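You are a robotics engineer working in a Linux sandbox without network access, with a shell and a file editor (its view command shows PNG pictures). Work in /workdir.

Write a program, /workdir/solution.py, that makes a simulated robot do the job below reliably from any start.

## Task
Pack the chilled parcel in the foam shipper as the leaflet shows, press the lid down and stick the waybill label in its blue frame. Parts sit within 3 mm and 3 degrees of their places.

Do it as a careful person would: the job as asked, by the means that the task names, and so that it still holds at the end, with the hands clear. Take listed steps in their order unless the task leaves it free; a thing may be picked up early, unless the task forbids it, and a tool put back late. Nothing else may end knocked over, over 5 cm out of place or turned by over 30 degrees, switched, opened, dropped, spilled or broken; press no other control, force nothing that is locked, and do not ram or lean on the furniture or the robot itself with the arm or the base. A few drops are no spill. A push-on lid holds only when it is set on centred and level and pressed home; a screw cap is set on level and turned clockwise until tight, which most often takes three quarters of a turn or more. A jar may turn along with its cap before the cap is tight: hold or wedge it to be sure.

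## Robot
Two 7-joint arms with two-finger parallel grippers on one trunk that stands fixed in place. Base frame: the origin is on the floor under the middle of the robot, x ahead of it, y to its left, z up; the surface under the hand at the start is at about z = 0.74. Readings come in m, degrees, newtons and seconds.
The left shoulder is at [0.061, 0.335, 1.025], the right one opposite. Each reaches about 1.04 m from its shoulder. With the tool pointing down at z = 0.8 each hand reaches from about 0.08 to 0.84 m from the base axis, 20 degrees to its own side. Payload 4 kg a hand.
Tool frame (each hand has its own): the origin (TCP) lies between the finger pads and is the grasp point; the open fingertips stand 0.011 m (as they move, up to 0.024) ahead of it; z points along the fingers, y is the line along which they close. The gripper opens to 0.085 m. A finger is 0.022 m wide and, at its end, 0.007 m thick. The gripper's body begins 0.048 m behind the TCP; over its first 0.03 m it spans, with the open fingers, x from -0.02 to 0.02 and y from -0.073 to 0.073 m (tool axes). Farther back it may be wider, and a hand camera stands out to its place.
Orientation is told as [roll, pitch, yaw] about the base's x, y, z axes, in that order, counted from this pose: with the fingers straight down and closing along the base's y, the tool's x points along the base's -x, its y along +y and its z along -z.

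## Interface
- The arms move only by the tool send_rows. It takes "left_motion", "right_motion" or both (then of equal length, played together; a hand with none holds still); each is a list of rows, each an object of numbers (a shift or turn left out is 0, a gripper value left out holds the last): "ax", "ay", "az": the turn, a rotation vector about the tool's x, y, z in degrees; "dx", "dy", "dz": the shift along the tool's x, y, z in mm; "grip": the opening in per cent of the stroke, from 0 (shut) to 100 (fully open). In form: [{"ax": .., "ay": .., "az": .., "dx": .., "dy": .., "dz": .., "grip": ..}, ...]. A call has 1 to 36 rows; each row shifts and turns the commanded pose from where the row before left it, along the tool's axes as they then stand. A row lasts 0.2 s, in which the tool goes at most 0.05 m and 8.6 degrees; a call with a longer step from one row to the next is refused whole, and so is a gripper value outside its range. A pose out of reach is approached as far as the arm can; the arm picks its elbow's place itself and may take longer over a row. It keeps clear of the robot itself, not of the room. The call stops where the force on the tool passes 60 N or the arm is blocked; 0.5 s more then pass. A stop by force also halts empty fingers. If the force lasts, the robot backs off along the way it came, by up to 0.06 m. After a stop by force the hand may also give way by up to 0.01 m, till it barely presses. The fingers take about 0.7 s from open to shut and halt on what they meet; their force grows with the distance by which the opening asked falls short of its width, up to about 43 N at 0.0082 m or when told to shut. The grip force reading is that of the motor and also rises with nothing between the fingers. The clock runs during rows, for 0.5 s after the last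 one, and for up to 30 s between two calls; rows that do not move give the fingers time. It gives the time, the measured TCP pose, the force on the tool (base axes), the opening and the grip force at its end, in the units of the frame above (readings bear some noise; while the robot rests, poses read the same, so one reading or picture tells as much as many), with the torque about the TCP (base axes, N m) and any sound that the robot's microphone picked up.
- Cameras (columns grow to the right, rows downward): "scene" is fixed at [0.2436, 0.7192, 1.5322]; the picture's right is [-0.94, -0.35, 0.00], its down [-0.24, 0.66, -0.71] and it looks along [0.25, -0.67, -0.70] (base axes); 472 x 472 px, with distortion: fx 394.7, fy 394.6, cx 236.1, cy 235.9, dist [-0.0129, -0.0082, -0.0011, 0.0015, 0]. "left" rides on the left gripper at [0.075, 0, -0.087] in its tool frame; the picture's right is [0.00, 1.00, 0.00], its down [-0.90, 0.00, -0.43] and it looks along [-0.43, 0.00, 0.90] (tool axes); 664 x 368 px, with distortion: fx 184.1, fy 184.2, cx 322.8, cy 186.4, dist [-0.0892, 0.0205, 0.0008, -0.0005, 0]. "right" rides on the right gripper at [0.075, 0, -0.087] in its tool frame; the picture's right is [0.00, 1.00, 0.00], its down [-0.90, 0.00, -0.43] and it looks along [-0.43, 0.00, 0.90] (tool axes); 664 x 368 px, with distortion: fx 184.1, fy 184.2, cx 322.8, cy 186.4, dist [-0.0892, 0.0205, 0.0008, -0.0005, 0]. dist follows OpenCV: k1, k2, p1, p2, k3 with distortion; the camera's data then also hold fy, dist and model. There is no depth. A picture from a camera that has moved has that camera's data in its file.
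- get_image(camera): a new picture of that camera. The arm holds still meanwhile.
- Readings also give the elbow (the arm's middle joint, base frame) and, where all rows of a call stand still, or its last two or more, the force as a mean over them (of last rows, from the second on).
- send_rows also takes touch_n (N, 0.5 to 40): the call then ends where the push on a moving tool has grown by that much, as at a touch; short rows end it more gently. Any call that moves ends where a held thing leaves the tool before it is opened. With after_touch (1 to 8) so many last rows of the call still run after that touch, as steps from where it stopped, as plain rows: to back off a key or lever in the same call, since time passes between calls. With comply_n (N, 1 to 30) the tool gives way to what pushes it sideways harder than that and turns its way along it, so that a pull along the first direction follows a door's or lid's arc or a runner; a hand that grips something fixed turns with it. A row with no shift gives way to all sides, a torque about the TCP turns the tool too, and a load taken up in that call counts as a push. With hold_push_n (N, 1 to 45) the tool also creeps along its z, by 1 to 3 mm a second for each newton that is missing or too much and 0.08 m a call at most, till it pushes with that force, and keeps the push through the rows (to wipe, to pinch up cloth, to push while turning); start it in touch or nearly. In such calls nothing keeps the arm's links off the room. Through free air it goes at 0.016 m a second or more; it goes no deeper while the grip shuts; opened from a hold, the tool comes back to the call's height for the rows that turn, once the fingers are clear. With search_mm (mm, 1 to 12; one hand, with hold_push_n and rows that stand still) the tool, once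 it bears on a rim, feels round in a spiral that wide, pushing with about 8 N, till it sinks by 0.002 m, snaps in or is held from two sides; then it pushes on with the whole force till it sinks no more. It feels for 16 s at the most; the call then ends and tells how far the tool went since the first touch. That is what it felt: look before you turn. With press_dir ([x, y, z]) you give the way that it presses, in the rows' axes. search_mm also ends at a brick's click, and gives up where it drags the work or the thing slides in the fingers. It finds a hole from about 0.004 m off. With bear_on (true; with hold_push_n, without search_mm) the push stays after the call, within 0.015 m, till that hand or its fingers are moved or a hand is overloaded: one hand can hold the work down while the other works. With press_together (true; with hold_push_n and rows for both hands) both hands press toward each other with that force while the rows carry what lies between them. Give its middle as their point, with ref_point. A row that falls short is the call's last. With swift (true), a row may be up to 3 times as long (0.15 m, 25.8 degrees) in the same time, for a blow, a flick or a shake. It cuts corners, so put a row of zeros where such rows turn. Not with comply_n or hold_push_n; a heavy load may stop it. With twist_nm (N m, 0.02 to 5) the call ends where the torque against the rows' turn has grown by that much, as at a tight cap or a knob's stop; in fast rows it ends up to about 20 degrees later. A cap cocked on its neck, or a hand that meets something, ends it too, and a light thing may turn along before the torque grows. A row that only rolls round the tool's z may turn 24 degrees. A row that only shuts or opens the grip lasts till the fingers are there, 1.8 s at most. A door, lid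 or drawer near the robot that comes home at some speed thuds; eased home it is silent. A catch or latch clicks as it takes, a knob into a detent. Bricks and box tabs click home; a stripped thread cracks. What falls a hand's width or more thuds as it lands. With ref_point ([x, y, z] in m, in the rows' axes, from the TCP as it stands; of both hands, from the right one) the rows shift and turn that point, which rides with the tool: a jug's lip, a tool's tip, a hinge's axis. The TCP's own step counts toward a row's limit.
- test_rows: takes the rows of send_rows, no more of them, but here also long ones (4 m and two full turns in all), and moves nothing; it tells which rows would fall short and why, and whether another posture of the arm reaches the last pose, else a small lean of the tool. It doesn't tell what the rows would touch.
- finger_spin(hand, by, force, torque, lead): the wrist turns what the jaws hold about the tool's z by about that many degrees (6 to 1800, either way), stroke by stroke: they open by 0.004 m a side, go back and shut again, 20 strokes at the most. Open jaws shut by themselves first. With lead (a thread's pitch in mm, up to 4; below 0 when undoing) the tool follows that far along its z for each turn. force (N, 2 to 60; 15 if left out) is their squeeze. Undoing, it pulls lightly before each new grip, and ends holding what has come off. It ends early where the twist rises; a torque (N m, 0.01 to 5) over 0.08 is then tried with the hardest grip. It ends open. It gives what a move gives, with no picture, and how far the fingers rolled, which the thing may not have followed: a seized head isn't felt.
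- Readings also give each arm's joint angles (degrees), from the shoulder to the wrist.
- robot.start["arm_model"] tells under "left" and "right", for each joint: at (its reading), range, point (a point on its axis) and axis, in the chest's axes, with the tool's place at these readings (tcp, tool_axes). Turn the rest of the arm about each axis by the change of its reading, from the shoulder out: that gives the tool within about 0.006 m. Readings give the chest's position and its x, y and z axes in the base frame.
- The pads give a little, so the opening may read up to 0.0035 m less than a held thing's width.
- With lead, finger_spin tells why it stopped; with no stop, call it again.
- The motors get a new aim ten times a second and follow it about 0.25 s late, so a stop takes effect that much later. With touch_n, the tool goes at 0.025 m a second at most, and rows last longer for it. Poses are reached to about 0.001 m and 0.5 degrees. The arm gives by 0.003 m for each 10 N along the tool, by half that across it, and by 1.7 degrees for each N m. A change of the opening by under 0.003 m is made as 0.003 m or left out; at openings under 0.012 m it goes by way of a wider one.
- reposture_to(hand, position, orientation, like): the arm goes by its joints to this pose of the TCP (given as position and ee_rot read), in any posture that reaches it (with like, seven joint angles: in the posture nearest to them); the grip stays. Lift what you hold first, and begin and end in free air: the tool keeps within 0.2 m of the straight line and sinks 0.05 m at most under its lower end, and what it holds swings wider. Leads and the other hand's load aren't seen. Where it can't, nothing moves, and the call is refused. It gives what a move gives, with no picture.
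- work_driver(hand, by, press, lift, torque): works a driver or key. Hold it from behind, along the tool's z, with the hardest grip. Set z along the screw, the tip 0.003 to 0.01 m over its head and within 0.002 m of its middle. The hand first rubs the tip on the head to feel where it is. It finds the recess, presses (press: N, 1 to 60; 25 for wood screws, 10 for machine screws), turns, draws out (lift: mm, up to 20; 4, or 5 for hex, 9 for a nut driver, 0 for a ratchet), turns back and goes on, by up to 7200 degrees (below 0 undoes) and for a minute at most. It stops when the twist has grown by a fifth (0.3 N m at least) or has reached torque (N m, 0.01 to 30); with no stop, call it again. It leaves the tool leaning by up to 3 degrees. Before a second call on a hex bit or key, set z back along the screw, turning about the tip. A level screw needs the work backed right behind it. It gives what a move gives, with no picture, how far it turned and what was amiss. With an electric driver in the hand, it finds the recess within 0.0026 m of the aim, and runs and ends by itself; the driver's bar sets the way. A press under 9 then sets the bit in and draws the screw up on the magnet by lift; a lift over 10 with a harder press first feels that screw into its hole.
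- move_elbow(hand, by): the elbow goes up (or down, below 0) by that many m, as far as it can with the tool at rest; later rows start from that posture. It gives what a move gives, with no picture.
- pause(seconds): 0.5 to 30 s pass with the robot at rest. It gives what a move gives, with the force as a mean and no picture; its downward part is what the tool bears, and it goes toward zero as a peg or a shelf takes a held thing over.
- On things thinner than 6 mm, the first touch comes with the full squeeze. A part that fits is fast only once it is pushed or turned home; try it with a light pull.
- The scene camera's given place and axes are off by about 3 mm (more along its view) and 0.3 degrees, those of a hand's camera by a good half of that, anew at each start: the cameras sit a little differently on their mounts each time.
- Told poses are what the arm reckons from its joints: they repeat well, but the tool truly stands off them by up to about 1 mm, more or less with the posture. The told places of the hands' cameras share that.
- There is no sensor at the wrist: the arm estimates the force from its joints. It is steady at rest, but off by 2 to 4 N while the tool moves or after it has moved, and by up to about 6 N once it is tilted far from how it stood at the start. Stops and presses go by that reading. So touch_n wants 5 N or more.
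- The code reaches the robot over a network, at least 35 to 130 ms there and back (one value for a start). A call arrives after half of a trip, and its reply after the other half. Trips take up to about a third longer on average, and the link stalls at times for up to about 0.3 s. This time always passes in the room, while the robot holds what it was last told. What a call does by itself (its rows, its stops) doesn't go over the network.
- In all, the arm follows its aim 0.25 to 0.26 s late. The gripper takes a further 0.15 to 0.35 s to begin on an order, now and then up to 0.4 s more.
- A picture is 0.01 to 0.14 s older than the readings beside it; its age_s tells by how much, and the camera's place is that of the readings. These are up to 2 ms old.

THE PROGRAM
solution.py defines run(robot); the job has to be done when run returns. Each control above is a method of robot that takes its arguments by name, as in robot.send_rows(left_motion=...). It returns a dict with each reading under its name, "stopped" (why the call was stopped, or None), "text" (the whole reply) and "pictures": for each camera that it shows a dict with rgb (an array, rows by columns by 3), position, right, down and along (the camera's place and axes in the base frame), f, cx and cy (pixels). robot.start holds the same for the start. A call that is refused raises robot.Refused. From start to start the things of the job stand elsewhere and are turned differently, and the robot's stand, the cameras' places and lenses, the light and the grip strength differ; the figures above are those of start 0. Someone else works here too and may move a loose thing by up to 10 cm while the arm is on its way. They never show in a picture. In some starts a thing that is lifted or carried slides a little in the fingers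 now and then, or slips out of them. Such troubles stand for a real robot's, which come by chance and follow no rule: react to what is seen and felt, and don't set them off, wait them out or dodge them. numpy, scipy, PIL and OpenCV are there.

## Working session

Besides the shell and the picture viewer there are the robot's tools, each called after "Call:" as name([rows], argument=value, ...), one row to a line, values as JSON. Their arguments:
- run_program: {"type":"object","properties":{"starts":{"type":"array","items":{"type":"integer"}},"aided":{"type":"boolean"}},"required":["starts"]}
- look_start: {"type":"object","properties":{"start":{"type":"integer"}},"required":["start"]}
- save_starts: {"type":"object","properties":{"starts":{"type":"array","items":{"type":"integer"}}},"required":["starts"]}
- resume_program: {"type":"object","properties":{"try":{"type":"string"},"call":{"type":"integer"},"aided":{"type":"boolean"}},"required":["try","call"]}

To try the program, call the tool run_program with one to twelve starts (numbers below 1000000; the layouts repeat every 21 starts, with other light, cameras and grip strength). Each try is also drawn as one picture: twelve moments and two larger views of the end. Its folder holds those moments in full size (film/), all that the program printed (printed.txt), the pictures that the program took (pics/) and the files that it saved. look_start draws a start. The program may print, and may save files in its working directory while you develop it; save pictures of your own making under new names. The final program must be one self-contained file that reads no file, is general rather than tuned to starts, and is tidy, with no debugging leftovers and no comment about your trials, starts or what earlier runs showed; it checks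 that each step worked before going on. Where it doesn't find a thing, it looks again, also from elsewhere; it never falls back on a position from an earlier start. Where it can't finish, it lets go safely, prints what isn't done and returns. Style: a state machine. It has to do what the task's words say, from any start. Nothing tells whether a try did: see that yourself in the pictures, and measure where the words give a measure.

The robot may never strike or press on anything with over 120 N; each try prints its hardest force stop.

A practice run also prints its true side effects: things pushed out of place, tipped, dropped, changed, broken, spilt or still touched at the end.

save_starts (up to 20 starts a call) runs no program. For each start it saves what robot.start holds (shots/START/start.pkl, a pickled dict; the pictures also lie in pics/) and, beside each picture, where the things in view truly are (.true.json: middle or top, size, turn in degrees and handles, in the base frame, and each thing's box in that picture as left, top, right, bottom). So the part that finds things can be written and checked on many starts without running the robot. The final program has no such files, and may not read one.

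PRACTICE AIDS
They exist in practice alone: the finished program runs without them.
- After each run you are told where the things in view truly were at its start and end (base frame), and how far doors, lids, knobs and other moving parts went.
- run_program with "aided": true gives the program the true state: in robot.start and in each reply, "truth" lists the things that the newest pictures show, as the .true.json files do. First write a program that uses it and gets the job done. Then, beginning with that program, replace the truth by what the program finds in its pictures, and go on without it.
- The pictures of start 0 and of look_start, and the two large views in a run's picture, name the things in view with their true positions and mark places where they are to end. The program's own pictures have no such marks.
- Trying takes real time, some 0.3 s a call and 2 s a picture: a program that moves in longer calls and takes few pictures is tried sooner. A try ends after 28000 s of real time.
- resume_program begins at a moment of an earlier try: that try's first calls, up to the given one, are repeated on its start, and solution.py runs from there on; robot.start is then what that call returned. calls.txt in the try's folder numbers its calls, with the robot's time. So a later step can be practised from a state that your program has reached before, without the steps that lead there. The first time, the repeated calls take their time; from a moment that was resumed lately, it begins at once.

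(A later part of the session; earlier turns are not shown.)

```bash
cd /workdir && cat src/p10_geom.py src/p25_hand.py src/p30_view.py src/p35_fit.py
```

```text
# ---------------------------------------------------------------- geometry

def unit(v):
    v = np.asarray(v, float)
    return v / np.linalg.norm(v, axis=-1, keepdims=True)


def turn(axis, degrees):
    """Rotation matrix of a turn about an axis."""
    return Rotation.from_rotvec(unit(axis) * degrees, degrees=True).as_matrix()


def turn_vector(R):
    """Rotation vector of a matrix, in degrees."""
    return Rotation.from_matrix(R).as_rotvec(degrees=True)


def heading(degrees):
    return np.array([np.cos(np.radians(degrees)), np.sin(np.radians(degrees)), 0.0])


def bearing(v):
    return float(np.degrees(np.arctan2(v[1], v[0])))


def wrap(degrees, period=360.0):
    return (degrees + period / 2) % period - period / 2


class Pose:
    """A rigid frame: its origin p and its axes, the columns of R."""

    def __init__(self, p=(0, 0, 0), R=None):
        self.p = np.array(p, float)
        self.R = np.eye(3) if R is None else np.array(R, float)

    @staticmethod
    def flat(x, y, z, yaw):
        return Pose((x, y, z), turn(UP, yaw))

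    def __matmul__(self, other):
        return Pose(self.p + self.R @ other.p, self.R @ other.R)

    def inv(self):
        return Pose(-self.R.T @ self.p, self.R.T)

    def at(self, points):
        """Own coordinates to outer ones."""
        return np.asarray(points, float) @ self.R.T + self.p

    def local(self, points):
        """Outer coordinates to own ones."""
        return (np.asarray(points, float) - self.p) @ self.R

    def moved(self, shift):
        return Pose(self.p + shift, self.R)

    def raised(self, height):
        return self.moved(UP * height)

    def at_height(self, z):
        return self.raised(z - self.p[2])

    def nudged(self, step):
        """Shifted by step[:3] and turned by step[3:] (radians) about its origin, in outer axes."""
        return Pose(self.p + step[:3], Rotation.from_rotvec(step[3:6]).as_matrix() @ self.R)

    def angle_to(self, other):
        return float(np.linalg.norm(turn_vector(self.R.T @ other.R)))

    @property
    def yaw(self):
        return bearing(self.R[:, 0])

    @property
    def tilt(self):
        return float(np.degrees(np.arccos(np.clip(self.R[2, 2], -1, 1))))


def apart(a, b):
    """The level distance between two poses."""
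    return float(np.hypot(*(a.p - b.p)[:2]))


def hand_axes(camera_side, pitch=0.0, lean=0.0):
    """Tool axes: fingers down with the camera toward the bearing camera_side, then swung toward the
    camera's side by pitch (about the closing line) and toward the tool's y by lean."""
    x = heading(camera_side)
    R = np.column_stack([x, np.cross(-UP, x), -UP])
    return R @ turn((0, 1, 0), pitch) @ turn((-1, 0, 0), lean)


# ---------------------------------------------------------------- the hand's shape

def box_corners(x, y, z):
    return np.array([(a, b, c) for a in x for b in y for c in z], float)


def circle(radius, z, count=28):
    return np.array([radius * heading(360 * (k + 0.5) / count) + z * UP for k in range(count)])


def tip_ahead(opening):
    """How far the fingertips stand ahead of the TCP: they swing forward as they shut."""
    return np.sqrt(0.05715 ** 2 - (opening / 2 - 0.005) ** 2) - 0.0325


def finger_sections(opening):
    """Cross sections of one finger from its tip back to the palm, each as four corners in tool axes."""
    y, tip = opening / 2, tip_ahead(opening)
    rows = [(tip, y, y + 0.007, 0.011), (tip - 0.019, y, y + 0.010, 0.011), (tip - 0.036, y, y + 0.016, 0.014),
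            (tip - 0.050, 0.6 * y, y + 0.030, 0.020), (-0.062, 0.0, 0.054 + 0.45 * y, 0.020),
            (-0.085, 0.0, 0.054 + 0.45 * y, 0.020)]
    return [box_corners((-x, x), (inner, outer), (z,)) for z, inner, outer, x in rows]


@functools.lru_cache(maxsize=None)
def hand_points(opening):
    """Points over the fingers, palm, wrist and camera in tool axes, for checking the room around them."""
    s = finger_sections(opening)
    finger = np.vstack([a + (b - a) * t for a, b in zip(s, s[1:]) for t in (0, 0.33, 0.67)] + s[-1:])
    finger = np.vstack([finger, finger * [0, 1, 1]])
    return np.vstack([finger, finger * [1, -1, 1]]
                     + [circle(r, -z, 12) for z, r in ((0.085, 0.038), (0.12, 0.044), (0.17, 0.047),
                                                       (0.22, 0.047), (0.27, 0.047), (0.32, 0.05))]
                     + [box_corners((0.058,), (-0.02, 0.02), (-0.092,)),
                        box_corners((0.092,), (-0.02, 0.02), (-0.076,)),
                        box_corners((0.106,), (-0.02, 0.02), (-0.105,)),
                        box_corners((0.085,), (-0.046, 0, 0.046), (-0.150, -0.185)),
                        box_corners((-0.062,), (-0.025, 0.025), (-0.090, -0.135))])


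# ---------------------------------------------------------------- pictures

def ramp(value, low, high):
    return np.clip((value - low) / (high - low), 0, 1)


def excess(a, b):
    return (a - b) / (a + b + 8)


# Picture planes in which edges are looked for, and masks that tell how much a pixel is of a colour.
PLANES = {
    "light": lambda r, g, b: 0.45 * r + 0.4 * g + 0.15 * b,
    "red": lambda r, g, b: r - g,
    "yellow": lambda r, g, b: g - b,
    "blue": lambda r, g, b: b - r,
    "brown": lambda r, g, b: r - b,
    "card": lambda r, g, b: 50 * PLANES["is brown"](r, g, b),
    "is white": lambda r, g, b: ramp(np.minimum(r, b), 105, 140),
    "is paper": lambda r, g, b: ramp(cv2.dilate(np.minimum(r, b), np.ones((2, 2))), 125, 175),
    "is cream": lambda r, g, b: ramp(excess(r, b), -0.02, 0.0) * ramp(g, 80, 100),
    "is red": lambda r, g, b: ramp(excess(r, g), 0.2, 0.3),
    "is yellow": lambda r, g, b: ramp(excess(np.minimum(r, g), b), 0.3, 0.42),
    "is blue": lambda r, g, b: ramp(excess(b, r), 0.21, 0.3),
    "is ink": lambda r, g, b: ramp(b - r - cv2.medianBlur(b - r, 5), 2, 14),
    "is brown": lambda r, g, b: (ramp(excess(r, b), 0.06, 0.14) * ramp(excess(r, g), 0.03, 0.07)
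                                 * ramp(excess(r, g), 0.32, 0.24) * ramp(excess(g, b), 0.48, 0.38)),
}
TABLE_COLOUR = np.array([91.0, 108.0, 120.0])


class View:
    """One picture with its camera. `mount` corrects the camera's told place, in the camera's own axes;
    `gain` evens out its colours; `clear` marks the pixels that show the room."""

    def __init__(self, picture, mount=None, gain=1.0):
        self.rgb = (np.asarray(picture["rgb"]) * gain).astype(np.float32)
        axes = np.column_stack([picture["right"], picture["down"], picture["along"]])
        self.told = Pose(picture["position"], Rotation.from_matrix(axes).as_matrix())
        self.camera = self.told @ (mount or Pose())
        self.focal = np.array([picture["f"], picture.get("fy", picture["f"])])
        self.centre = np.array([picture["cx"], picture["cy"]])
        self.dist = np.asarray(picture.get("dist", np.zeros(5)), float)
        self.clear = np.zeros(self.rgb.shape[:2], np.float32)
        self.clear[2:-2, 2:-2] = 1
        self.planes = {}

    def pixels(self, q):
        """Pixels of points in the camera's axes; those behind it land far outside the picture."""
        ahead = q[..., 2] > 0.01
        xy = np.clip(q[..., :2] / np.where(ahead, q[..., 2], 1.0)[..., None], -5, 5)
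        x, y = xy[..., 0], xy[..., 1]
        k1, k2, p1, p2, k3 = self.dist
        r = x * x + y * y
        g = 1 + r * (k1 + r * (k2 + r * k3))
        bent = np.stack([x * g + 2 * p1 * x * y + p2 * (r + 2 * x * x),
                         y * g + 2 * p2 * x * y + p1 * (r + 2 * y * y)], -1)
        return np.where((ahead & (r < 6))[..., None], bent * self.focal + self.centre, -1000.0)

    def project(self, points):
        return self.pixels(self.camera.local(points))

    def hide(self, points, margin=3):
        """Marks the picture of the convex body round these points as not clear."""
        share = np.linspace(0, 1, 4)[:, None, None, None]
        uv = self.project((points[:, None] * share + points[None] * (1 - share)).reshape(-1, 3))
        uv = uv[uv[:, 0] > -999]
        if len(uv) > 2:
            hull = cv2.convexHull(np.round(uv).astype(np.int32))
            cv2.fillConvexPoly(self.clear, hull, 0)
            cv2.polylines(self.clear, [hull], True, 0, 2 * margin)

    def without(self, bodies):
        """This view with several bodies hidden."""
        view = copy.copy(self)
        view.clear = self.clear.copy()
        for points in bodies:
            view.hide(points, 1)
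        return view

    def hide_fingers(self, tool, opening):
        sections = finger_sections(opening)
        for a, b in zip(sections, sections[1:]):
            for side in (1, -1):
                self.hide(tool.at(np.vstack([a, b]) * [1, side, 1]))
        self.hide(tool.at(box_corners((-0.02, 0.02), (-0.02, 0.02), (-0.085, -0.050))))

    def hide_hand(self, tool, opening):
        """Marks the picture of the other hand as not clear."""
        self.hide_fingers(tool, opening)
        points = hand_points(FULL_OPENING)
        self.hide(tool.at(points[points[:, 2] < -0.07]))

    def plane(self, name):
        if name not in self.planes:
            self.planes[name] = np.ascontiguousarray(PLANES[name](*cv2.split(self.rgb)), np.float32)
        return self.planes[name]

    @staticmethod
    def sample(image, uv):
        uv = np.asarray(uv, np.float32)
        if uv.ndim == 3:
            return cv2.remap(image, uv, None, cv2.INTER_LINEAR)
        return cv2.remap(image, uv[None], None, cv2.INTER_LINEAR)[0]

    def sees(self, points):
        return self.sample(self.clear, self.project(points)) > 0.99

    def table_colours(self):
        """The colours of the pixels that look like the bare table."""
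        x, y = np.meshgrid(np.arange(0.28, 0.8, 0.012), np.arange(-0.5, 0.45, 0.012))
        points = np.column_stack([x.ravel(), y.ravel(), np.full(x.size, TABLE)])
        colours = self.sample(self.rgb, self.project(points))[self.sees(points)]
        blueness = excess(colours[:, 2], colours[:, 0])
        return colours[(blueness > 0.03) & (blueness < 0.26) & (colours[:, 1] > 1.05 * colours[:, 0])]


# ---------------------------------------------------------------- fitting shapes to pictures

class Edges:
    """Points on a thing's edges, in its own axes, each with the edge's direction and the side on which
    the picture plane is brighter."""

    def __init__(self, plane, points, along, bright, least=3.0):
        self.plane, self.points, self.along, self.bright, self.least = plane, points, along, bright, least

    def only(self, keep):
        return Edges(self.plane, self.points[keep], self.along[keep], self.bright[keep], self.least)


def rectangle(plane, half, z, bright_inside=True, pitch=0.006, trim=0.004):
    """The edges of a level rectangle."""
    points, along, inward = [], [], []
    for axis in (0, 1):
        run = np.linspace(trim - half[axis], half[axis] - trim, max(3, int(2 * half[axis] / pitch)))
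        t, n = np.eye(3)[axis], np.eye(3)[1 - axis]
        for sign in (-1, 1):
            points.append(run[:, None] * t + sign * half[1 - axis] * n + z * UP)
            along.append(np.tile(t, (len(run), 1)))
            inward.append(np.tile(-sign * n, (len(run), 1)))
    return Edges(plane, np.vstack(points), np.vstack(along), np.vstack(inward) * (1 if bright_inside else -1))


def silhouette(plane, pieces, eye, pitch=0.003):
    """The outline, seen from `eye`, of convex pieces that are brighter than what lies behind them."""
    ahead = unit(np.vstack(pieces).mean(0) - eye)
    across = np.linalg.svd(ahead[None])[2][1:]

    def flat(points):
        return (100 * (points - eye) @ across.T / np.maximum((points - eye) @ ahead, 1e-3)[:, None]).astype(np.float32)

    rings = [piece[cv2.convexHull(flat(piece), returnPoints=False)[:, 0]] for piece in pieces]
    points, along, bright = [], [], []
    for ring, piece in zip(rings, pieces):
        others = [flat(other) for other in rings if other is not ring]
        for a, b in zip(ring, np.roll(ring, -1, 0)):
            count = max(1, round(np.linalg.norm(b - a) / pitch))
            run = a + (b - a) * ((np.arange(count) + 0.5) / count)[:, None]
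            for point, (u, v) in zip(run, flat(run).tolist()):
                if all(cv2.pointPolygonTest(other, (u, v), True) < -0.3 for other in others):
                    points.append(point)
                    along.append(b - a)
                    bright.append(piece.mean(0) - point)
    points, along, bright = (np.reshape(v, (-1, 3)) for v in (points, along, bright))
    return Edges(plane, points, unit(along), unit(bright), least=6.0)


class Trace:
    """Where a picture shows a thing's edges: each point's step, looked for within `reach` pixels across it."""

    def __init__(self, view, edges, pose, reach):
        self.view, self.looked = view, 0
        self.points, self.uv, self.normal = np.zeros((0, 3)), np.zeros((0, 2)), np.zeros((0, 2))
        if len(edges.points):
            edges = edges.only(view.sees(pose.at(edges.points)))
        if len(edges.points):
            self.measure(edges, pose, reach)

    def measure(self, edges, pose, reach):
        view, world = self.view, pose.at(edges.points)
        uv = view.project(world)
        along = unit(view.project(world + 1e-4 * edges.along @ pose.R.T) - uv + 1e-9)
        normal = along[:, ::-1] * [1, -1]
        side = ((view.project(world + 1e-4 * edges.bright @ pose.R.T) - uv) * normal).sum(1)
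        normal *= np.where(side < 0, -1, 1)[:, None]
        steps = np.arange(-reach - 1.5, reach + 1.51, 0.5)
        line = uv[:, None] + steps[:, None] * normal[:, None]
        profile = sum(view.sample(view.plane(edges.plane), line + k * along[:, None]) for k in (-0.7, 0, 0.7)) / 3
        slope = (profile[:, 4:] + profile[:, 3:-1] - profile[:, 1:-3] - profile[:, :-4]) / 3
        clear = view.sample(view.clear, line[:, 3:-3]) > 0.99
        steps, rows = steps[3:-3], np.arange(len(uv))
        peaks = slope[:, 1:-1] * (clear & (slope[:, 1:-1] >= slope[:, :-2]) & (slope[:, 1:-1] > slope[:, 2:]))
        best = np.argmax(peaks * np.exp(-0.5 * (steps / reach) ** 2), 1)
        before, at, after = (slope[rows, best + k] for k in range(3))
        offset = steps[best] + 0.25 * np.clip((after - before) / np.maximum(2 * at - before - after, 1e-6), -1, 1)
        found = peaks[rows, best] > edges.least
        self.looked = len(uv)
        self.points, self.uv, self.normal = edges.points[found], (uv + offset[:, None] * normal)[found], normal[found]

    def misses(self, pose, camera=None):
        seen = self.view.pixels((camera or self.view.camera).local(pose.at(self.points)))
        return ((seen - self.uv) * self.normal).sum(1)


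def traces(shape, pose, views, reach):
    found = [Trace(view, edges, pose, reach) for view in views for edges in shape(pose.local(view.camera.p))]
    return [t for t in found if t.looked]


def solve(misses, start, scale, rounds=3):
    """Robust least squares. `misses(x)` is in pixels; x counts in expected spreads, which hold it near 0."""
    x = np.array(start, float)
    for _ in range(rounds):
        r = misses(x)
        J = np.column_stack([(misses(x + 1e-3 * e) - r) / 1e-3 for e in np.eye(len(x))])
        w = 1 / (1 + (r / scale) ** 2) ** 2
        x -= np.linalg.solve(J.T @ (J * w[:, None]) + np.eye(len(x)), J.T @ (w * r) + x)
    return x


def freedoms(*ways):
    """The ways in which a fit may move a thing: ("shift", direction, metres) or ("turn", axis, degrees)."""
    return np.array([np.r_[unit(v) * size, 0, 0, 0] if way == "shift" else np.r_[0, 0, 0, unit(v) * np.radians(size)]
                     for way, v, size in ways])


ON_LEVEL = freedoms(("shift", (1, 0, 0), 0.01), ("shift", (0, 1, 0), 0.01), ("turn", UP, 8))
UPRIGHT = freedoms(("shift", (1, 0, 0), 0.002), ("shift", (0, 1, 0), 0.002), ("shift", UP, 0.01), ("turn", UP, 3))
ANYHOW = freedoms(("shift", (1, 0, 0), 0.005), ("shift", (0, 1, 0), 0.005), ("shift", UP, 0.008),
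                  ("turn", UP, 3), ("turn", (1, 0, 0), 3), ("turn", (0, 1, 0), 3))


class Fit:
    """A shape fitted to pictures: its pose, how many edge points could be seen and the share that agree."""

    def __init__(self, shape, guess, views, free=ON_LEVEL, reaches=(5, 3, 2)):
        x, self.pose, found = np.zeros(len(free)), guess, []
        for reach in reaches:
            found = traces(shape, self.pose, views, reach)
            if not found:
                break
            x = solve(lambda x: np.concatenate([t.misses(guess.nudged(x @ free)) for t in found]), x, reach / 2.5)
            self.pose = guess.nudged(x @ free)
        self.seen = sum(t.looked for t in found)
        self.share = sum(int((np.abs(t.misses(self.pose)) < 1.0).sum()) for t in found) / max(self.seen, 1)

    def good(self, share=0.55, seen=20):
        return self.share >= share and self.seen >= seen


def calibrate(views, shape, guess, mount):
    """Finds a hand camera's mount error from its pictures of a level thing. Gives it and the thing's pose."""
    spread = np.array([0.002, 0.002, 0.002, 0.004, 0.004, 0.004])
    x = np.r_[np.r_[mount.p, np.radians(turn_vector(mount.R))] / spread, np.zeros(3)]

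    def unpack(x):
        return Pose().nudged(x[:6] * spread), guess.nudged(x[6:] @ ON_LEVEL)

    def misses(x):
        mount, pose = unpack(x)
        return np.concatenate([np.zeros(0)] + [t.misses(pose, t.view.told @ mount) for t in found])

    for reach in (8, 6, 4, 2, 2):
        mount, pose = unpack(x)
        for view in views:
            view.camera = view.told @ mount
        found = traces(shape, pose, views, reach)
        x = solve(misses, x, reach / 3)
    return unpack(x)


class Layer:
    """A level cut through a thing, for the search: a rounded rectangle with a band that shows the mask's
    colour and a band that doesn't. Bands count from the outline outward."""

    def __init__(self, mask, z, half, radius=0.0, shows=(-1, -0.001), lacks=(0.003, 0.010), centre=0.0):
        self.mask, self.z, self.half, self.radius = mask, z, np.array(half), radius
        self.shows, self.lacks, self.centre = shows, lacks, centre

    def kernel(self, yaw, cell):
        n = int((np.hypot(*self.half) + abs(self.centre) + 0.014) / cell)
        fine = (np.arange(-3 * n - 1, 3 * n + 2) * cell / 3).astype(np.float32)
        c, s = np.float32(heading(yaw)[:2])
        a = np.abs(fine[:, None] * c + fine * s - np.float32(self.centre)) - np.float32(self.half[0] - self.radius)
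        b = np.abs(fine * c - fine[:, None] * s) - np.float32(self.half[1] - self.radius)
        d = np.hypot(np.maximum(a, 0), np.maximum(b, 0)) + np.minimum(np.maximum(a, b), 0) - self.radius
        shows, lacks = ((d > low) & (d < high) for low, high in (self.shows, self.lacks))
        kernel = (shows / shows.sum() - lacks / lacks.sum()).astype(np.float32)
        return 9 * cv2.resize(kernel, (2 * n + 1, 2 * n + 1), interpolation=cv2.INTER_AREA)


def search(layers, yaws, views, area, base, cell, count):
    """The likeliest places of a thing that stands on the level `base` within the area (x0, x1, y0, y1)."""
    rim = max(np.hypot(*layer.half) for layer in layers)
    xs, ys = np.arange(area[0] - rim, area[1] + rim, cell), np.arange(area[2] - rim, area[3] + rim, cell)
    grid = np.stack(np.meshgrid(xs, ys, [0.0], indexing="ij"), -1)[:, :, 0]
    maps = []
    for layer in layers:
        points = grid + UP * (base + layer.z)
        total, weight = np.zeros(grid.shape[:2], np.float32), np.full(grid.shape[:2], 0.01, np.float32)
        for view in views:
            uv, rays = view.project(points), view.camera.p - points
            w = view.sample(view.clear, uv) * rays[..., 2] / np.linalg.norm(rays, axis=-1) ** 2
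            total += w * view.sample(view.plane(layer.mask), uv)
            weight += w
        maps.append(total / weight)
    scores = np.array([sum(cv2.filter2D(level, -1, layer.kernel(yaw, cell), borderType=cv2.BORDER_CONSTANT)
                           for layer, level in zip(layers, maps)) for yaw in yaws]) / len(layers)
    best, which = scores.max(0), scores.argmax(0)
    inside = (grid[..., 0] >= area[0]) & (grid[..., 0] <= area[1]) & (grid[..., 1] >= area[2]) & (grid[..., 1] <= area[3])
    peaks = np.argwhere((best == ndimage.maximum_filter(best, int(0.03 / cell))) & (best > 0.15) & inside)
    peaks = sorted(peaks.tolist(), key=lambda ij: -best[ij[0], ij[1]])[:count]
    return [(Pose.flat(xs[i], ys[j], base, yaws[which[i, j]]), float(best[i, j])) for i, j in peaks]
```

```bash
cd /workdir && cat src/p40_kinds.py src/p45_room.py src/p68_find.py
```

```text
# ---------------------------------------------------------------- the things of the job

def slab(half, bottom, top):
    return box_corners((-half[0], half[0]), (-half[1], half[1]), (bottom, top))


def facing(edges, eye, least):
    """Keeps the edges from whose dark side the eye looks, by at least the slope `least`."""
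    rays = eye - edges.points
    return edges.only(-(rays * edges.bright).sum(1) > least * rays[:, 2])


class Body:
    """An upright box in a thing's axes, with its upright edges rounded by `radius`."""

    def __init__(self, half, bottom, top, centre=(0, 0), radius=0.0):
        self.centre = np.array([*centre, (bottom + top) / 2])
        self.half, self.radius = np.array([*half, (top - bottom) / 2]), radius
        if radius:
            self.corners = np.vstack([circle(radius, bottom, 12), circle(radius, top, 12)])
        else:
            self.corners = slab(half, bottom, top) + [*centre, 0]

    def distance(self, points):
        q = np.abs(points - self.centre) - self.half + [self.radius, self.radius, 0]
        side = np.hypot(*np.maximum(q[:, :2], 0).T) + np.minimum(q[:, :2].max(1), 0) - self.radius
        return np.hypot(np.maximum(side, 0), np.maximum(q[:, 2], 0)) + np.minimum(np.maximum(side, q[:, 2]), 0)


class Kind:
    """What a kind of thing measures and looks like. `shape(eye)` gives the edges to fit, `layers` the cuts
    to search with, `period` the turn after which it looks the same (None: any)."""

    def __init__(self, name, bodies, shape, layers=(), period=180, base=TABLE):
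        self.name, self.bodies, self.shape = name, bodies, shape
        self.layers, self.period, self.base = layers, period, base
        self.corners = np.vstack([body.corners for body in bodies])
        self.size = np.hypot(*self.corners[:, :2].T).max()
        self.height = self.corners[:, 2].max()

    def top_shape(self, eye):
        """The edges that still show once the thing is packed."""
        return [edges.only(edges.points[:, 2] > self.height - 0.022) for edges in self.shape(eye)]

    def outline(self, eye):
        """The edges of a divider that hangs free."""
        return [silhouette("card", [self.corners], eye)]

    def spot(self, views, area, count, base=None):
        """Rough poses of such things in the area, each with a score."""
        large = self.size > 0.05
        yaws = np.arange(0, self.period, 4 if large else 10) if self.period else [0.0]
        return search(self.layers, yaws, views, area, base or self.base, 0.004 if large else 0.003, count)

    def find(self, views, area, count=1, guesses=(), base=None):
        """Up to `count` fits of such things standing in the area, the best first."""
        fits = [(Fit(self.shape, pose, views, reaches=(8, 4, 2, 2)), 0.6) for pose in guesses]
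        for pose, score in self.spot(views, area, count + 3, base):
            # A single picture places a thing poorly along the line of sight.
            sight = unit((pose.p - views[0].camera.p) * [1, 1, 0])
            fits += [(Fit(self.shape, pose.moved(sight * shift), views, reaches=(8, 4, 2, 2)), score)
                     for shift in ((0, -0.012, 0.012) if len(views) == 1 else (0,))]
        found = []
        for fit, _ in sorted(fits, key=lambda pair: -pair[0].share - pair[1]):
            if fit.good(0.45) and all(np.linalg.norm(fit.pose.p - other.pose.p) > 0.025 for other in found):
                found.append(fit)
        return found[:count]


SHIPPER_OUTSIDE = rectangle("light", SHIPPER_HALF, LEDGE)
SHIPPER_INSIDE = rectangle("light", CAVITY_HALF, LIP, bright_inside=False)
LABEL_EDGES = rectangle("light", LABEL_HALF, 0.0, pitch=0.004)
RACK_EDGES = rectangle("brown", RACK_HALF, RACK_TOP)
BOTTLE_PIECES = [np.vstack([circle(0.0175, 0.078), circle(0.0175, 0.058)]),
                 np.vstack([circle(0.017, 0.058), circle(0.026, 0.045), circle(0.026, 0.034)])]
BRICK_PIECES = [np.vstack([slab((0.0272, 0.0093), 0.0025, 0.0655), slab((0.0247, 0.0068), 0, 0.068)])]


def shipper_shape(eye):
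    return [facing(SHIPPER_OUTSIDE, eye, -1.0), facing(SHIPPER_INSIDE, eye, 0.15)]


def rack_shape(eye):
    return [facing(RACK_EDGES, eye, -0.3)]


def bottle_kind(name, colour):
    bodies = [Body((r, r), bottom, top, radius=r)
              for r, bottom, top in ((0.026, 0, 0.047), (0.0215, 0.047, 0.053), (0.0175, 0.053, 0.078))]
    layers = [Layer("is " + colour, z, (r, r), r) for z, r in ((0.077, 0.0175), (0.042, 0.026))]
    return Kind(name, bodies, lambda eye: [silhouette(colour, BOTTLE_PIECES, eye)], layers, None)


def divider_kind(name, length):
    half = (length / 2, 0.0015)
    top = rectangle("brown", half, 0.044, pitch=0.004, trim=0.001)
    return Kind(name, [Body(half, 0, 0.044)], lambda eye: [top])


def lid_kind(width):
    """The lid, squeezed to this share of its width."""
    half, frame, handle = (np.multiply(half, (1, width)) for half in (SHIPPER_HALF, FRAME_HALF, HANDLE_HALF))
    line = np.multiply(FRAME_LINE / 2, (1, width))
    edges = [rectangle("light", half, LID_TOP), rectangle("blue", frame + line, LID_TOP, trim=0.007),
             rectangle("blue", frame - line, LID_TOP, bright_inside=False, trim=0.007)]
    bodies = [Body(half, 0, LID_TOP)] + [Body(handle, LID_TOP, HANDLE_TOP, (s * HANDLE_AT, 0)) for s in SIDES]
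    return Kind("lid", bodies, lambda eye: edges,
                [Layer("is white", LID_TOP, half, shows=(-0.03, -0.002)),
                 Layer("is ink", LID_TOP, frame, shows=(-0.002, 0.002), lacks=(0.006, 0.012))])


WALL = 0.0175 / 2
SHIPPER = Kind("shipper",
               [Body(SHIPPER_HALF, 0, FLOOR)]
               + [Body((SHIPPER_HALF[0], WALL), 0, LIP, (0, s * (CAVITY_HALF[1] + WALL))) for s in SIDES]
               + [Body((WALL, SHIPPER_HALF[1]), 0, LIP, (s * (CAVITY_HALF[0] + WALL), 0)) for s in SIDES]
               + [Body((0.0035, CAVITY_HALF[1]), 0, WALL_TOP, (s * CROSS_WALL, 0)) for s in SIDES],
               shipper_shape,
               [Layer("is white", LEDGE, SHIPPER_HALF, shows=(-0.015, -0.002)),
                Layer("is white", LIP, CAVITY_HALF, shows=(0.001, 0.008), lacks=(-0.010, -0.002))])
LID, SQUEEZED_LID = lid_kind(1.0), lid_kind(0.6)
LABEL = Kind("waybill label", [Body(LABEL_HALF, 0, 0.0005)], lambda eye: [LABEL_EDGES],
             [Layer("is paper", 0.0, LABEL_HALF, shows=(-0.012, -0.001))], base=TABLE + LABEL_LEVEL)
RACK = Kind("divider rack", [Body(RACK_HALF, 0, 0.013)], rack_shape,
            [Layer("is brown", RACK_TOP, RACK_HALF, shows=(-0.03, -0.002))])
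CHILLI = bottle_kind("chilli sauce bottle", "red")
HONEY = bottle_kind("honey bottle", "yellow")
BRICK = Kind("ice brick", [Body((0.0275, 0.0095), 0, 0.068)],
             lambda eye: [silhouette("blue", BRICK_PIECES, eye, 0.002)],
             [Layer("is blue", z, (0.0275, 0.0095)) for z in (0.066, 0.035, 0.003)])
LONG_DIVIDER = divider_kind("long divider", 0.179)
SHORT_DIVIDER = divider_kind("short divider", 0.118)


# ---------------------------------------------------------------- the room

class Thing:
    """A thing of the job where it was last seen; `place` is its place in the shipper once it is packed."""

    def __init__(self, kind, pose):
        self.kind, self.pose, self.place = kind, pose, None

    def likeliest(self, pose):
        """Of the poses in which the thing looks the same, the one that is turned least from its last."""
        spin = pose.yaw - self.pose.yaw
        return pose @ Pose.flat(0, 0, 0, wrap(spin, self.kind.period) - spin) if self.kind.period else pose


# The fixed furniture, in the axes of the divider rack, whose y faces the robot.
LEAFLET = Body((0.215, 0.05), 0, 0.31, (0, -0.05))
LEAFLET_FOOT = Pose((0, -0.064, 0), turn((1, 0, 0), 30))
NEXT_LEAFLET_AT = -0.755
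NEXT_STATIONS = [Body((0.205, 0.1125), 0, 0.092, (-0.655, 0.1425)), Body((0.2, 0.3), 0, 0.07, (0.79, 0.1))]
BACK_WALL = Body((1.0, 0.1), 0, 1.0, (0, -0.35))
TABLE_TOP = Body((2.0, 2.0), TABLE - 0.1, TABLE)
TRUNK = Body((0.13, 0.42), 0, 1.15)
DISPENSER = Body((0.060, 0.059), -LABEL_LEVEL, 0, (0.019, 0))


class Room:
    """What stands on the table."""

    def __init__(self):
        self.things, self.dispenser = [], None
        self.furniture = [(Pose(), [TABLE_TOP, TRUNK])]

    def furnish(self, rack, views):
        """Notes the rack and the furniture round it. The views tell where along the wall the leaflet leans."""
        foot, xs = rack @ LEAFLET_FOOT, np.arange(-0.4, 0.5, 0.005)
        points = foot.at([[(x, 0, z) for z in (0.04, 0.06, 0.08, 0.1, 0.12)] for x in xs])
        votes = sum(view.sample(view.clear * (view.plane("is cream") - 0.4), view.project(points)) for view in views)
        leaflet_at = xs[np.argmax(np.convolve(votes.sum(1), np.ones(85), "same"))]
        self.things.append(Thing(RACK, rack))
        self.furniture += [(foot @ Pose((x, 0, 0)), [LEAFLET]) for x in (leaflet_at, NEXT_LEAFLET_AT)]
        self.furniture.append((rack, NEXT_STATIONS + [BACK_WALL]))

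    def all(self, kind):
        return [thing for thing in self.things if thing.kind is kind]

    def one(self, kind):
        return next(iter(self.all(kind)), None)

    def loose(self, kind):
        return [thing for thing in self.all(kind) if not thing.place]

    def at(self, place):
        return next((thing for thing in self.things if thing.place is place), None)

    def in_shipper(self, pose):
        return bool((np.abs(self.one(SHIPPER).pose.local(pose.p)[:2]) < SHIPPER_HALF).all())

    def move(self, thing, pose):
        """Notes a thing's new pose. What is packed goes along with the shipper."""
        pose = thing.likeliest(pose)
        if thing.kind is SHIPPER:
            for packed in self.things:
                if packed.place:
                    packed.pose = pose @ thing.pose.inv() @ packed.pose
        thing.pose = pose

    def obstacles(self, without=None):
        found = self.furniture + [(t.pose, t.kind.bodies) for t in self.things if t is not without]
        return found + [(self.dispenser, [DISPENSER])] if self.dispenser else found

    def gaps(self, points, without=None, heed=0.04):
        """The distances of these points from each obstacle that lies within `heed` of them."""
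        gaps = [heed]
        for pose, bodies in self.obstacles(without):
            local = pose.local(points)
            low, high = local.min(0) - heed, local.max(0) + heed
            gaps += [body.distance(local).min() for body in bodies
                     if (body.centre + body.half > low).all() and (body.centre - body.half < high).all()]
        return np.array(gaps)

    def highest(self, without=None):
        return max([TABLE + 0.095] + [t.pose.p[2] + t.kind.height for t in self.things if t is not without])


# ---------------------------------------------------------------- finding things

STOCK = {LID: 1, LABEL: 1, CHILLI: 4, HONEY: 2, BRICK: 4}
DIVIDERS = (LONG_DIVIDER, SHORT_DIVIDER)
BENCH = (0.22, 0.96, -0.68, 0.60)


def around(pose, radius):
    return pose.p[0] - radius, pose.p[0] + radius, pose.p[1] - radius, pose.p[1] + radius


def racked(rack, views):
    """Fits of the dividers that stand in a rack at this pose."""
    fits = [(kind, Fit(kind.shape, rack @ Pose((0, slot, RACK_TOP)), views, reaches=(4, 2, 2)))
            for kind, slot in zip((LONG_DIVIDER, SHORT_DIVIDER, SHORT_DIVIDER), RACK_SLOTS)]
    return [(kind, fit) for kind, fit in fits if fit.good(0.3)]


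def find_rack(views):
    """The pose of the divider rack, or None."""
    poses = [Fit(RACK.shape, pose, views, reaches=(8, 4, 2, 2)).pose for pose, score in RACK.spot(views, BENCH, 4) if score > 0.55]
    poses = [pose if pose.R[0, 1] < 0 else pose @ Pose.flat(0, 0, 0, 180) for pose in poses]
    return max(poses, key=lambda pose: sum(fit.share for _, fit in racked(pose, views)), default=None)


def spot_shipper(views):
    """The rough pose of the open shipper, which the lid resembles, or None."""
    lids = [fit.pose for fit in LID.find(views, BENCH) if fit.good(0.5)]
    spots = [pose for pose, score in SHIPPER.spot(views, BENCH, 3)
             if score > 0.35 and not any(apart(pose, lid) < 0.08 for lid in lids)]
    return spots[0] if spots else None


def sight_shipper(room, views, guesses=()):
    """Notes where these views show the shipper, or its lid once that is on: about where it was, or near
    one of the guesses. Tells whether they show it."""
    shipper, lid = room.one(SHIPPER), room.at(LID_PLACE)
    top, fits = lid or shipper, []
    for guess in [top.pose] + [top.likeliest(guess) for guess in guesses]:
        contents = [(guess @ top.pose.inv() @ thing.pose).at(thing.kind.corners) for thing in room.things if thing.place and not lid]
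        fits.append(Fit(top.kind.shape, guess, [view.without(contents) for view in views], reaches=(7, 4, 2, 2)))
    fit = max(fits, key=lambda fit: fit.share * fit.good())
    if fit.good(0.72):
        room.move(shipper, fit.pose @ top.pose.inv() @ shipper.pose)
    return fit.good(0.72)


def find_lid(views, last):
    """The pose of the lid, which may lie tilted on other things, near its last pose; or None."""
    guesses = [last] + [pose for base in (0, 0.03, LEDGE, 0.075) for pose, _ in LID.spot(views, around(last, 0.16), 1, TABLE + base)]
    fits = [Fit(LID.shape, pose @ Pose(R=turn((1, 0, 0), lean)), views, 2 * ANYHOW, reaches=(14, 10, 7, 4, 2, 2))
            for pose in guesses for lean in (0, 12, -12)]
    fit = max(fits, key=lambda fit: fit.share * fit.good())
    return fit.pose if fit.good(0.6) else None


def locate(room, thing, views, radius=0.14):
    """Notes where these views show a loose thing and its like nearby. Tells whether they show the thing."""
    kind = thing.kind
    if kind in DIVIDERS or room.in_shipper(thing.pose):
        fit = Fit(kind.top_shape, thing.pose, views, reaches=(6, 3, 2))
        if fit.good():
            room.move(thing, fit.pose)
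        if fit.good() or kind in DIVIDERS:
            return fit.good()
    loose = room.loose(kind)
    fits = [fit for fit in kind.find(views, around(thing.pose, radius), len(loose) + 1, [thing.pose])
            if fit.good() and not room.in_shipper(fit.pose)]
    for other, fit in sorted(itertools.product(loose, fits), key=lambda pair: apart(pair[0].pose, pair[1].pose)):
        if other in loose and fit in fits and apart(other.pose, fit.pose) < (1.5 * radius if other is thing else 0.02):
            room.move(other, fit.pose)
            loose.remove(other)
            fits.remove(fit)
    return thing not in loose


def stands_packed(thing, views):
    """Tells whether these views show a packed part in its place."""
    fit = Fit(thing.kind.top_shape, thing.pose, views, UPRIGHT, reaches=(6, 3, 2))
    off = thing.pose.inv() @ fit.pose
    return fit.good(0.5) and np.hypot(*off.p[:2]) < 0.0033 and abs(off.p[2]) < 0.004 and abs(off.yaw) < 4
```

```bash
cd /workdir && cat src/p50_arm.py src/p60_plan.py
```

```text
# ---------------------------------------------------------------- the arms

DOWN = np.diag([-1.0, 1.0, -1.0])
HEADROOM = 0.02                         # between what is carried and the highest thing on the table


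class Setback(Exception):
    """A step that didn't work out."""


def between(a, b, step, twist=0.0):
    """Poses along the straight way from a to b, at most `step` apart, turning by `twist` about the vertical."""
    rest = turn_vector(a.R.T @ turn(UP, -twist) @ b.R)
    count = int(np.ceil(max(np.linalg.norm(b.p - a.p) / step, (abs(twist) + np.linalg.norm(rest)) / 8, 1)))
    return [Pose(a.p + (b.p - a.p) * t,
                 turn(UP, twist * t) @ a.R @ Rotation.from_rotvec(rest * t, degrees=True).as_matrix())
            for t in np.arange(1, count + 1) / count]


def rows(path):
    """The rows that lead from each pose to the next."""
    return [dict(zip(("dx", "dy", "dz", "ax", "ay", "az"), np.r_[1000 * a.local(b.p), turn_vector(a.R.T @ b.R)].tolist()))
            for a, b in zip(path, path[1:])]


class Link:
    """The robot's controls, and the newest readings."""

    def __init__(self, robot):
        self.robot, self.readings = robot, dict(robot.start)

    def call(self, control, **arguments):
        try:
            reply = getattr(self.robot, control)(**arguments)
        except self.robot.Refused as refusal:
            raise Setback(f"{control} was refused: {refusal}") from refusal
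        self.readings.update(reply)
        return reply


class Arm:
    """One arm with its camera. `aim` is the pose that it was last sent to, `load` the plan whose thing it holds."""

    def __init__(self, link, hand):
        self.link, self.hand = link, hand
        chest = Pose(link.readings["chest position"], np.array(link.readings["chest axes"]).T)
        self.kinematics = Kinematics(link.readings["arm_model"][hand], chest)
        self.aim, self.load = self.pose, None
        self.mount, self.gain, self.calibrated = Pose(), 1.0, False
        self.rest = Pose((0.42, 0.45 * self.kinematics.outward, 1.02), hand_axes(0))

    def reading(self, name):
        return self.link.readings[f"{self.hand}_{name}"]

    @property
    def pose(self):
        turned = Rotation.from_euler("xyz", self.reading("ee_rot"), degrees=True).as_matrix()
        return Pose(self.reading("position"), turned @ DOWN)

    @property
    def width(self):
        return self.reading("gripper_width")

    def is_at(self, pose, distance, angle):
        return np.linalg.norm(self.pose.p - pose.p) < distance and self.pose.angle_to(pose) < angle

    def follow(self, path, opening=None, **options):
        """Goes along the poses, one a row. Tells whether the hand came to the last one."""
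        path = [self.aim] + path + path[-1:]
        motion = rows(path)
        if opening is not None:
            motion[0]["grip"] = 100 * opening / FULL_OPENING
        for first in range(0, len(motion), 36):
            part = motion[first:first + 36]
            reply = self.link.call("send_rows", **{self.hand + "_motion": part}, **options)
            self.aim = path[first + len(part)]
            came = not reply["stopped"] and self.is_at(self.aim, 0.012, 4)
            if not came or not self.is_at(self.aim, 0.0022, 1.2):
                self.aim = self.pose
            if not came:
                return False
        return True

    def can_follow(self, path):
        every = len(path) // 30 + 1
        motion = rows([self.aim] + path[every - 1::every] + path[-1:])
        return "fall short" not in self.link.robot.test_rows(**{self.hand + "_motion": motion})["text"]

    def line(self, goal, step=0.03, **options):
        return self.follow(between(self.aim, goal, step), **options)

    def go(self, goal, step=0.03, **options):
        if not self.line(goal, step, **options):
            raise Setback(f"the {self.hand} hand didn't get where it was sent")

    def lift(self, height):
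        self.line(self.within_reach(self.aim.raised(height)))

    def settle(self, goal):
        """Takes out what the hand stands off the goal, and gives the aim at which it stands best."""
        for _ in range(3):
            off = goal.p - self.pose.p
            if np.hypot(*off[:2]) < 0.0008 and abs(off[2]) < 0.0012 and self.pose.angle_to(goal) < 0.6:
                break
            self.line(Pose(self.aim.p + 0.7 * off, goal.R))
        return self.aim

    def grip(self, opening):
        self.link.call("send_rows", **{self.hand + "_motion": [{"grip": 100 * opening / FULL_OPENING}]})

    def let_go(self):
        self.grip(self.load.release)
        self.load = None

    def reposture(self, goal):
        angles, _ = self.kinematics.posture(goal, 0.733)
        if angles is None:
            raise Setback(f"the {self.hand} arm can't reach there")
        orientation = Rotation.from_matrix(goal.R @ DOWN).as_euler("xyz", degrees=True)
        reply = self.link.call("reposture_to", hand=self.hand, position=goal.p.tolist(),
                               orientation=orientation.tolist(), like=angles.tolist())
        self.aim = goal if self.is_at(goal, 0.0022, 1.2) else self.pose
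        if reply["stopped"]:
            raise Setback(f"the {self.hand} arm was stopped")

    def within_reach(self, pose):
        """The pose, drawn in level toward the shoulder as far as the arm's length demands."""
        wrist = self.kinematics.wrist(pose)
        spare = np.sqrt(max(0.727 ** 2 - wrist[2] ** 2, 0)) - np.hypot(*wrist[:2])
        return pose.moved(min(spare, 0) * unit(wrist * [1, 1, 0]))

    def twist_to(self, goal):
        """The turn about the vertical to the goal that keeps the wrist's last joint within its range."""
        model = self.kinematics
        x, y, z, w = Rotation.from_matrix(goal.R @ self.aim.R.T).as_quat()
        twist = wrap(np.degrees(2 * np.arctan2(z, w)))
        angles, _ = model.posture(self.within_reach(goal), 0.733)
        if angles is None:
            return twist
        swing = wrap(bearing(model.wrist(goal)) - bearing(model.wrist(self.aim)))
        roll = swing + model.signs[6] * (self.reading("joint angles")[6] - angles[6])
        return roll + wrap(twist - roll)

    def route(self, first, last, twist, clearance):
        """The way across between two raised poses, bent where `clearance(pose)` finds too little room."""
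        routes = []
        for back, up in ((0, 0), (0.05, 0), (0.1, 0), (0.05, 0.05), (0.15, 0.05), (-0.08, 0.05)):
            a, b = (pose.moved(np.array([-back, 0, up])) for pose in (first, last))
            across = [first] + between(first, a, 0.04) + between(a, b, 0.046, twist) + between(b, last, 0.04)
            across = [self.within_reach(pose) for pose in across]
            routes.append((min(map(clearance, across)), across))
            if routes[-1][0] > 0.012:
                break
        return max(routes, key=lambda route: route[0])[1]

    def shape(self):
        """Points over the hand and its load, in tool axes."""
        return np.vstack([hand_points(FULL_OPENING)] + ([self.load.outline()] if self.load else []))

    def aloft(self, pose, room):
        """The pose, raised till the hand and its load are over everything on the table."""
        level = room.highest(self.load and self.load.thing) + HEADROOM
        return pose.raised(max(0.0, level - pose.at(self.shape())[:, 2].min()))

    def way(self, goal, room):
        """A path up, across and down to the goal that the arm can follow, or None."""
        shape, thing = self.shape(), self.load and self.load.thing
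        near = self.twist_to(goal)
        for twist in (near, near - 360 * np.sign(near))[:1 + (abs(near) > 70)]:
            across = self.route(self.aloft(self.aim, room), self.aloft(goal, room), twist,
                                lambda pose: room.gaps(pose.at(shape), thing).min())
            corners = [self.aim] + across + [goal]
            path = [pose for a, b in zip(corners, corners[1:]) if np.linalg.norm(a.p - b.p) > 2e-4 or a.angle_to(b) > 0.1
                    for pose in between(a, b, 0.048 if b in across[1:] else 0.03)] or [goal]
            if self.can_follow(path):
                return path
        return None

    def travel(self, goal, room, opening=FULL_OPENING):
        """Goes to the goal over everything on the table. Empty fingers take the given opening on the way."""
        path = self.way(goal, room)
        if not path:
            self.line(self.within_reach(self.aloft(self.aim, room).raised(0.05)))
            self.reposture(self.within_reach(self.aloft(goal, room).raised(0.05)))
            path = between(self.aim, goal, 0.03)
        self.follow(path, None if self.load else opening)
        if self.link.readings["stopped"]:
            raise Setback(f"the {self.hand} arm was stopped on its way")
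        if not self.is_at(goal, 0.0022, 1.2):
            self.go(goal)

    def retire(self, room):
        if not self.is_at(self.rest, 0.01, 5):
            self.travel(self.rest, room)

    def press(self, pads, forces, room):
        """Presses straight down with the shut fingertips, from each of these poses in turn."""
        self.travel(pads[0].raised(0.03), room, opening=0)
        for pad, force in zip(pads, forces):
            over = pad.at_height(max(self.aim.p[2], pad.p[2] + 0.012))
            self.follow(between(self.aim, over, 0.04) + between(over, pad.raised(0.002), 0.008))
            self.follow([self.aim] * 9, hold_push_n=force, press_dir=(-pad.R[2]).tolist())
            firm = self.reading("contact_force")[2] > 0.6 * force and -0.025 < self.pose.p[2] - pad.p[2] < 0.006
            self.line(self.aim.at_height(pad.p[2] + 0.035), 0.015)
            if not firm:
                raise Setback("the fingers found nothing firm to press")

    def body(self, pose):
        """Points along the arm and over its hand at a pose, each with the radius of what lies round it."""
        hand = pose.at(hand_points(FULL_OPENING))
        angles, _ = self.kinematics.posture(pose, 0.733)
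        joints = self.kinematics.forward(self.reading("joint angles") if angles is None else angles)[1]
        links = np.vstack([np.linspace(joints[1], joints[3], 8), np.linspace(joints[3], joints[5], 8)])
        return np.vstack([hand, links]), np.r_[np.zeros(len(hand)), np.full(len(links), 0.05)]

    def crowding(self, pose, others):
        """A cost that grows as the arm at this pose nears the other arm's bodies, and is infinite close by."""
        points, radii = self.body(pose)
        gap = min((spatial.distance.cdist(points, other) - radii[:, None] - thick).min() for other, thick in others)
        return 0.6 / gap if gap > 0.035 else np.inf

    def look(self):
        """A new view, without the fingers."""
        view = View(self.link.robot.get_image(camera=self.hand)["pictures"][self.hand], self.mount, self.gain)
        view.hide_fingers(self.pose, self.width)
        return view


# ---------------------------------------------------------------- grasps and places

class Place:
    """Where a part belongs, in the shipper's axes; it passes the rim shifted by `bias`.
    A place that isn't `packed` is a spot on the table, in the base's axes."""

    def __init__(self, kind, x, y, yaw=0.0, z=FLOOR, bias=(0, 0, 0), packed=True):
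        self.kind, self.pose, self.bias, self.packed = kind, Pose.flat(x, y, z, yaw), np.array(bias, float), packed


PACKING = ([Place(LONG_DIVIDER, 0, 0)]
           + [Place(SHORT_DIVIDER, 0.030 * a, 0, 90) for a in SIDES]
           + [Place(HONEY, 0, 0.0302 * b) for b in SIDES]
           + [Place(CHILLI, 0.0602 * a, 0.0302 * b) for a in SIDES for b in SIDES]
           + [Place(BRICK, 0.1075 * a, 0.030 * b, 90, bias=(-0.002 * a, -0.0005 * b, 0)) for a in SIDES for b in SIDES]
           + [Place(LID, 0, 0, z=LEDGE)])
LID_PLACE = PACKING[-1]
LABEL_PLACE = Place(LABEL, 0, 0, z=LEDGE + LID_TOP)


class Grasp:
    """A way to hold a thing. The pads meet it at `x` along it and reach from the height `low` up to its top;
    `side` and `pitch` turn the hand in the thing's axes; a divider may be tipped by `lean` in its rack."""

    def __init__(self, kind, width, opening, release, low, side, pitch, x=0.0, lean=0.0, cost=0.0):
        self.width, self.opening, self.release = width, opening, release
        self.depth = kind.height - low
        axes, swing = hand_axes(side, pitch), np.radians(pitch)
        back = self.depth / 2 * np.cos(swing)
        contact = np.array([x, 0, low + back * np.cos(swing) + 0.011 * abs(np.sin(swing))])
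        self.tool = Pose(contact - (tip_ahead(width) - back) * axes[:, 2], axes)
        self.tipped = Pose(R=turn((1, 0, 0), lean))
        self.cost = cost + abs(pitch) / 12 + (pitch / 30) ** 2 + (pitch < 0) + abs(lean) / 3


def divider_grasps(kind, offsets):
    return [Grasp(kind, 0.003, 0.020, 0.014, low, side, pitch, x, lean, cost) for low, cost in ((0.014, 0), (0.022, 4))
            for side in (0, 180) for x in offsets for pitch in (0, 12, 24, 33, 42, -12, -24)
            for lean in (0, 3, -3, 6, -6, 9, -9)]


def bottle_grasps(kind):
    return [Grasp(kind, 0.035, 0.055, 0.047, 0.059, side, pitch) for side in range(0, 360, 30)
            for pitch in (0, 12, 24, 36, -15, -30)]


PITCHES = (0, 10, 20, 30, 40, -10, -20, -30)
GRASPS = {
    LONG_DIVIDER: divider_grasps(LONG_DIVIDER, (0.0,)),
    SHORT_DIVIDER: divider_grasps(SHORT_DIVIDER, (-0.030, -0.021, 0.021, 0.030)),
    CHILLI: bottle_grasps(CHILLI),
    HONEY: bottle_grasps(HONEY),
    BRICK: [Grasp(BRICK, 0.019, 0.036, 0.026, 0.0495, side, pitch) for side in (0, 180) for pitch in PITCHES],
    LID: [Grasp(LID, 0.041, FULL_OPENING, FULL_OPENING, LID_TOP + 0.001, side, pitch, x) for side in (0, 180)
          for x in (-HANDLE_AT, HANDLE_AT) for pitch in PITCHES],
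}
# Grasps that only serve to set a thing down nearer by.
SPARE_GRASPS = {BRICK: [Grasp(BRICK, 0.055, 0.075, 0.07, 0.04, side, pitch) for side in (90, 270) for pitch in PITCHES]}


class Plan:
    """One part's move: the arm and grasp that take it, and its place, turned by `spin`."""

    def __init__(self, arm, thing, grasp, place, spin, cost):
        self.arm, self.thing, self.grasp, self.place, self.spin, self.cost = arm, thing, grasp, place, spin, cost
        self.in_hand, self.release, self.tries = grasp.tool.inv(), grasp.release, 0

    def pick(self):
        return self.thing.pose @ self.grasp.tipped @ self.grasp.tool

    def note_hold(self, tool):
        """Notes where the thing sits in fingers that have shut on it at this pose: they square it to the pads."""
        self.in_hand.p[[0, 2]] = tool.local(self.thing.pose.p)[[0, 2]]

    def note_slide(self, view, shape):
        """Notes how the thing sits in the fingers if this view shows that it has slid."""
        tool = self.arm.pose
        held, (x, y, _) = tool @ self.in_hand, tool.R.T
        free = freedoms(("shift", x, 0.002), ("shift", y, 0.001), ("shift", UP, 0.008), ("turn", y, 6))
        free[-1, :3] = np.cross(free[-1, 3:], held.p - tool.p)
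        for ways in (free[:-1], free):
            fit = max((Fit(shape, held.raised(-sunk), [view], ways, reaches=(6, 4, 2, 2))
                       for sunk in (0, 0.008, 0.016, 0.024, -0.008)), key=lambda fit: round(fit.share, 1))
            if fit.good(0.7):
                if fit.pose.angle_to(held) > 3:
                    self.in_hand = tool.inv() @ fit.pose
                elif abs(fit.pose.p[2] - held.p[2]) > 0.0025:
                    self.in_hand = tool.inv() @ held.at_height(fit.pose.p[2])
                return

    def turn_back(self):
        """Makes the spot from which the thing was taken its place."""
        x, y, z = self.thing.pose.p
        self.place, self.spin = Place(self.thing.kind, x, y, self.thing.pose.yaw, z, packed=False), 0

    def held_kind(self):
        return SQUEEZED_LID if self.thing.kind is LID and self.arm.width < 0.06 else self.thing.kind

    def is_held(self):
        if self.thing.kind is LID:
            return 0.03 < self.arm.width < 0.075
        return max(-0.005, -0.5 * self.grasp.width) < self.arm.width - self.grasp.width < 0.003

    def outline(self):
        """Points round the held thing, in tool axes."""
        return self.in_hand.at(self.held_kind().corners)

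    def target(self, room):
        frame = room.one(SHIPPER).pose if self.place.packed else Pose()
        return frame @ self.place.pose @ Pose.flat(0, 0, 0, self.spin)

    def put(self, room):
        return self.target(room) @ self.in_hand.inv()


def effort(room, arm, tool, opening, thing):
    """How awkward it is for the hand to come down to a pose: infinite if it is out of reach or blocked."""
    cost = arm.kinematics.posture(tool, 0.727)[1] + (min(0, arm.kinematics.outward * tool.p[1] + 0.08) / 0.08) ** 2
    if np.isfinite(cost):
        cost += arm.kinematics.posture(tool.raised(0.04), 0.733)[1]
    if np.isfinite(cost):
        gaps = room.gaps(tool.at(hand_points(opening)), thing, heed=0.015)
        cost += np.inf if gaps.min() < 0.001 else 4 * ((1 - np.minimum(gaps, 0.015) / 0.015) ** 2).sum()
    return cost


def best_plan(room, arms, thing, grasps, target, place):
    """The easiest way to take a thing to the target pose, or None."""
    best, known = None, {}
    for arm in arms:
        for grasp in sorted(grasps, key=lambda grasp: grasp.cost):
            least = best.cost if best else np.inf
            cost = grasp.cost + 1.5 * arms.index(arm)
            if cost < least:
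                cost += effort(room, arm, thing.pose @ grasp.tipped @ grasp.tool, grasp.opening, thing)
            for spin in range(0, 360, thing.kind.period or 30) if cost < least else ():
                tool = target @ Pose.flat(0, 0, 0, spin) @ grasp.tool
                key = (arm.hand, *np.round(tool.p, 4), *np.round(tool.R[:, 0], 3))
                if key not in known:
                    known[key] = effort(room, arm, tool, grasp.release, thing)
                if cost + known[key] < least:
                    least = cost + known[key]
                    best = Plan(arm, thing, grasp, place, spin, least)
    return best


def staging_plan(room, arms, thing, target):
    """A way to set a thing down on a free spot from which it can be packed, or None."""
    kind = thing.kind
    spots = [Pose.flat(x, y, TABLE, yaw) for x in np.arange(0.34, 0.7, 0.04) for y in np.arange(-0.44, 0.45, 0.04)
             for yaw in (0, 45, 90, 135)[:4 if kind.period else 1]]
    spots.sort(key=lambda spot: np.linalg.norm(spot.p - thing.pose.p))
    free = (spot for spot in spots if np.sort(room.gaps(spot.at(kind.corners) + 0.02 * UP, thing))[1:2].min(initial=1) > 0.035)
    for spot in itertools.islice(free, 40):
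        place = Place(kind, *spot.p[:2], spot.yaw, TABLE, packed=False)
        plan = best_plan(room, arms, thing, GRASPS[kind] + SPARE_GRASPS.get(kind, []), spot, place)
        if plan and best_plan(room, arms, Thing(kind, spot), GRASPS[kind], target, place):
            return plan
    return None


def easiest_press(room, arms, spots, others=()):
    """The arm, and its poses, that press best on these spots of the lid, clear of the other arm's bodies."""
    best, least = (None, None), np.inf
    for arm, side, pitch in itertools.product(arms, range(0, 360, 30), (0, 15, 30, -15, -30) if others else (0,)):
        axes = hand_axes(room.one(LID).pose.yaw + side, pitch)
        pads = [Pose(spot - tip_ahead(0) * axes[:, 2] + 0.011 * abs(axes[2, 0]) * UP, axes) for spot in spots]
        cost = np.mean([effort(room, arm, pad.raised(0.02), 0.0, None) for pad in pads])
        cost += arms.index(arm) + arm.aim.angle_to(pads[0]) / 90 + (side % 90 > 0) + abs(pitch) / 10
        if others and cost < least:
            cost += arm.crowding(pads[0], others)
        if cost < least:
            best, least = (arm, pads), cost
    return best
```

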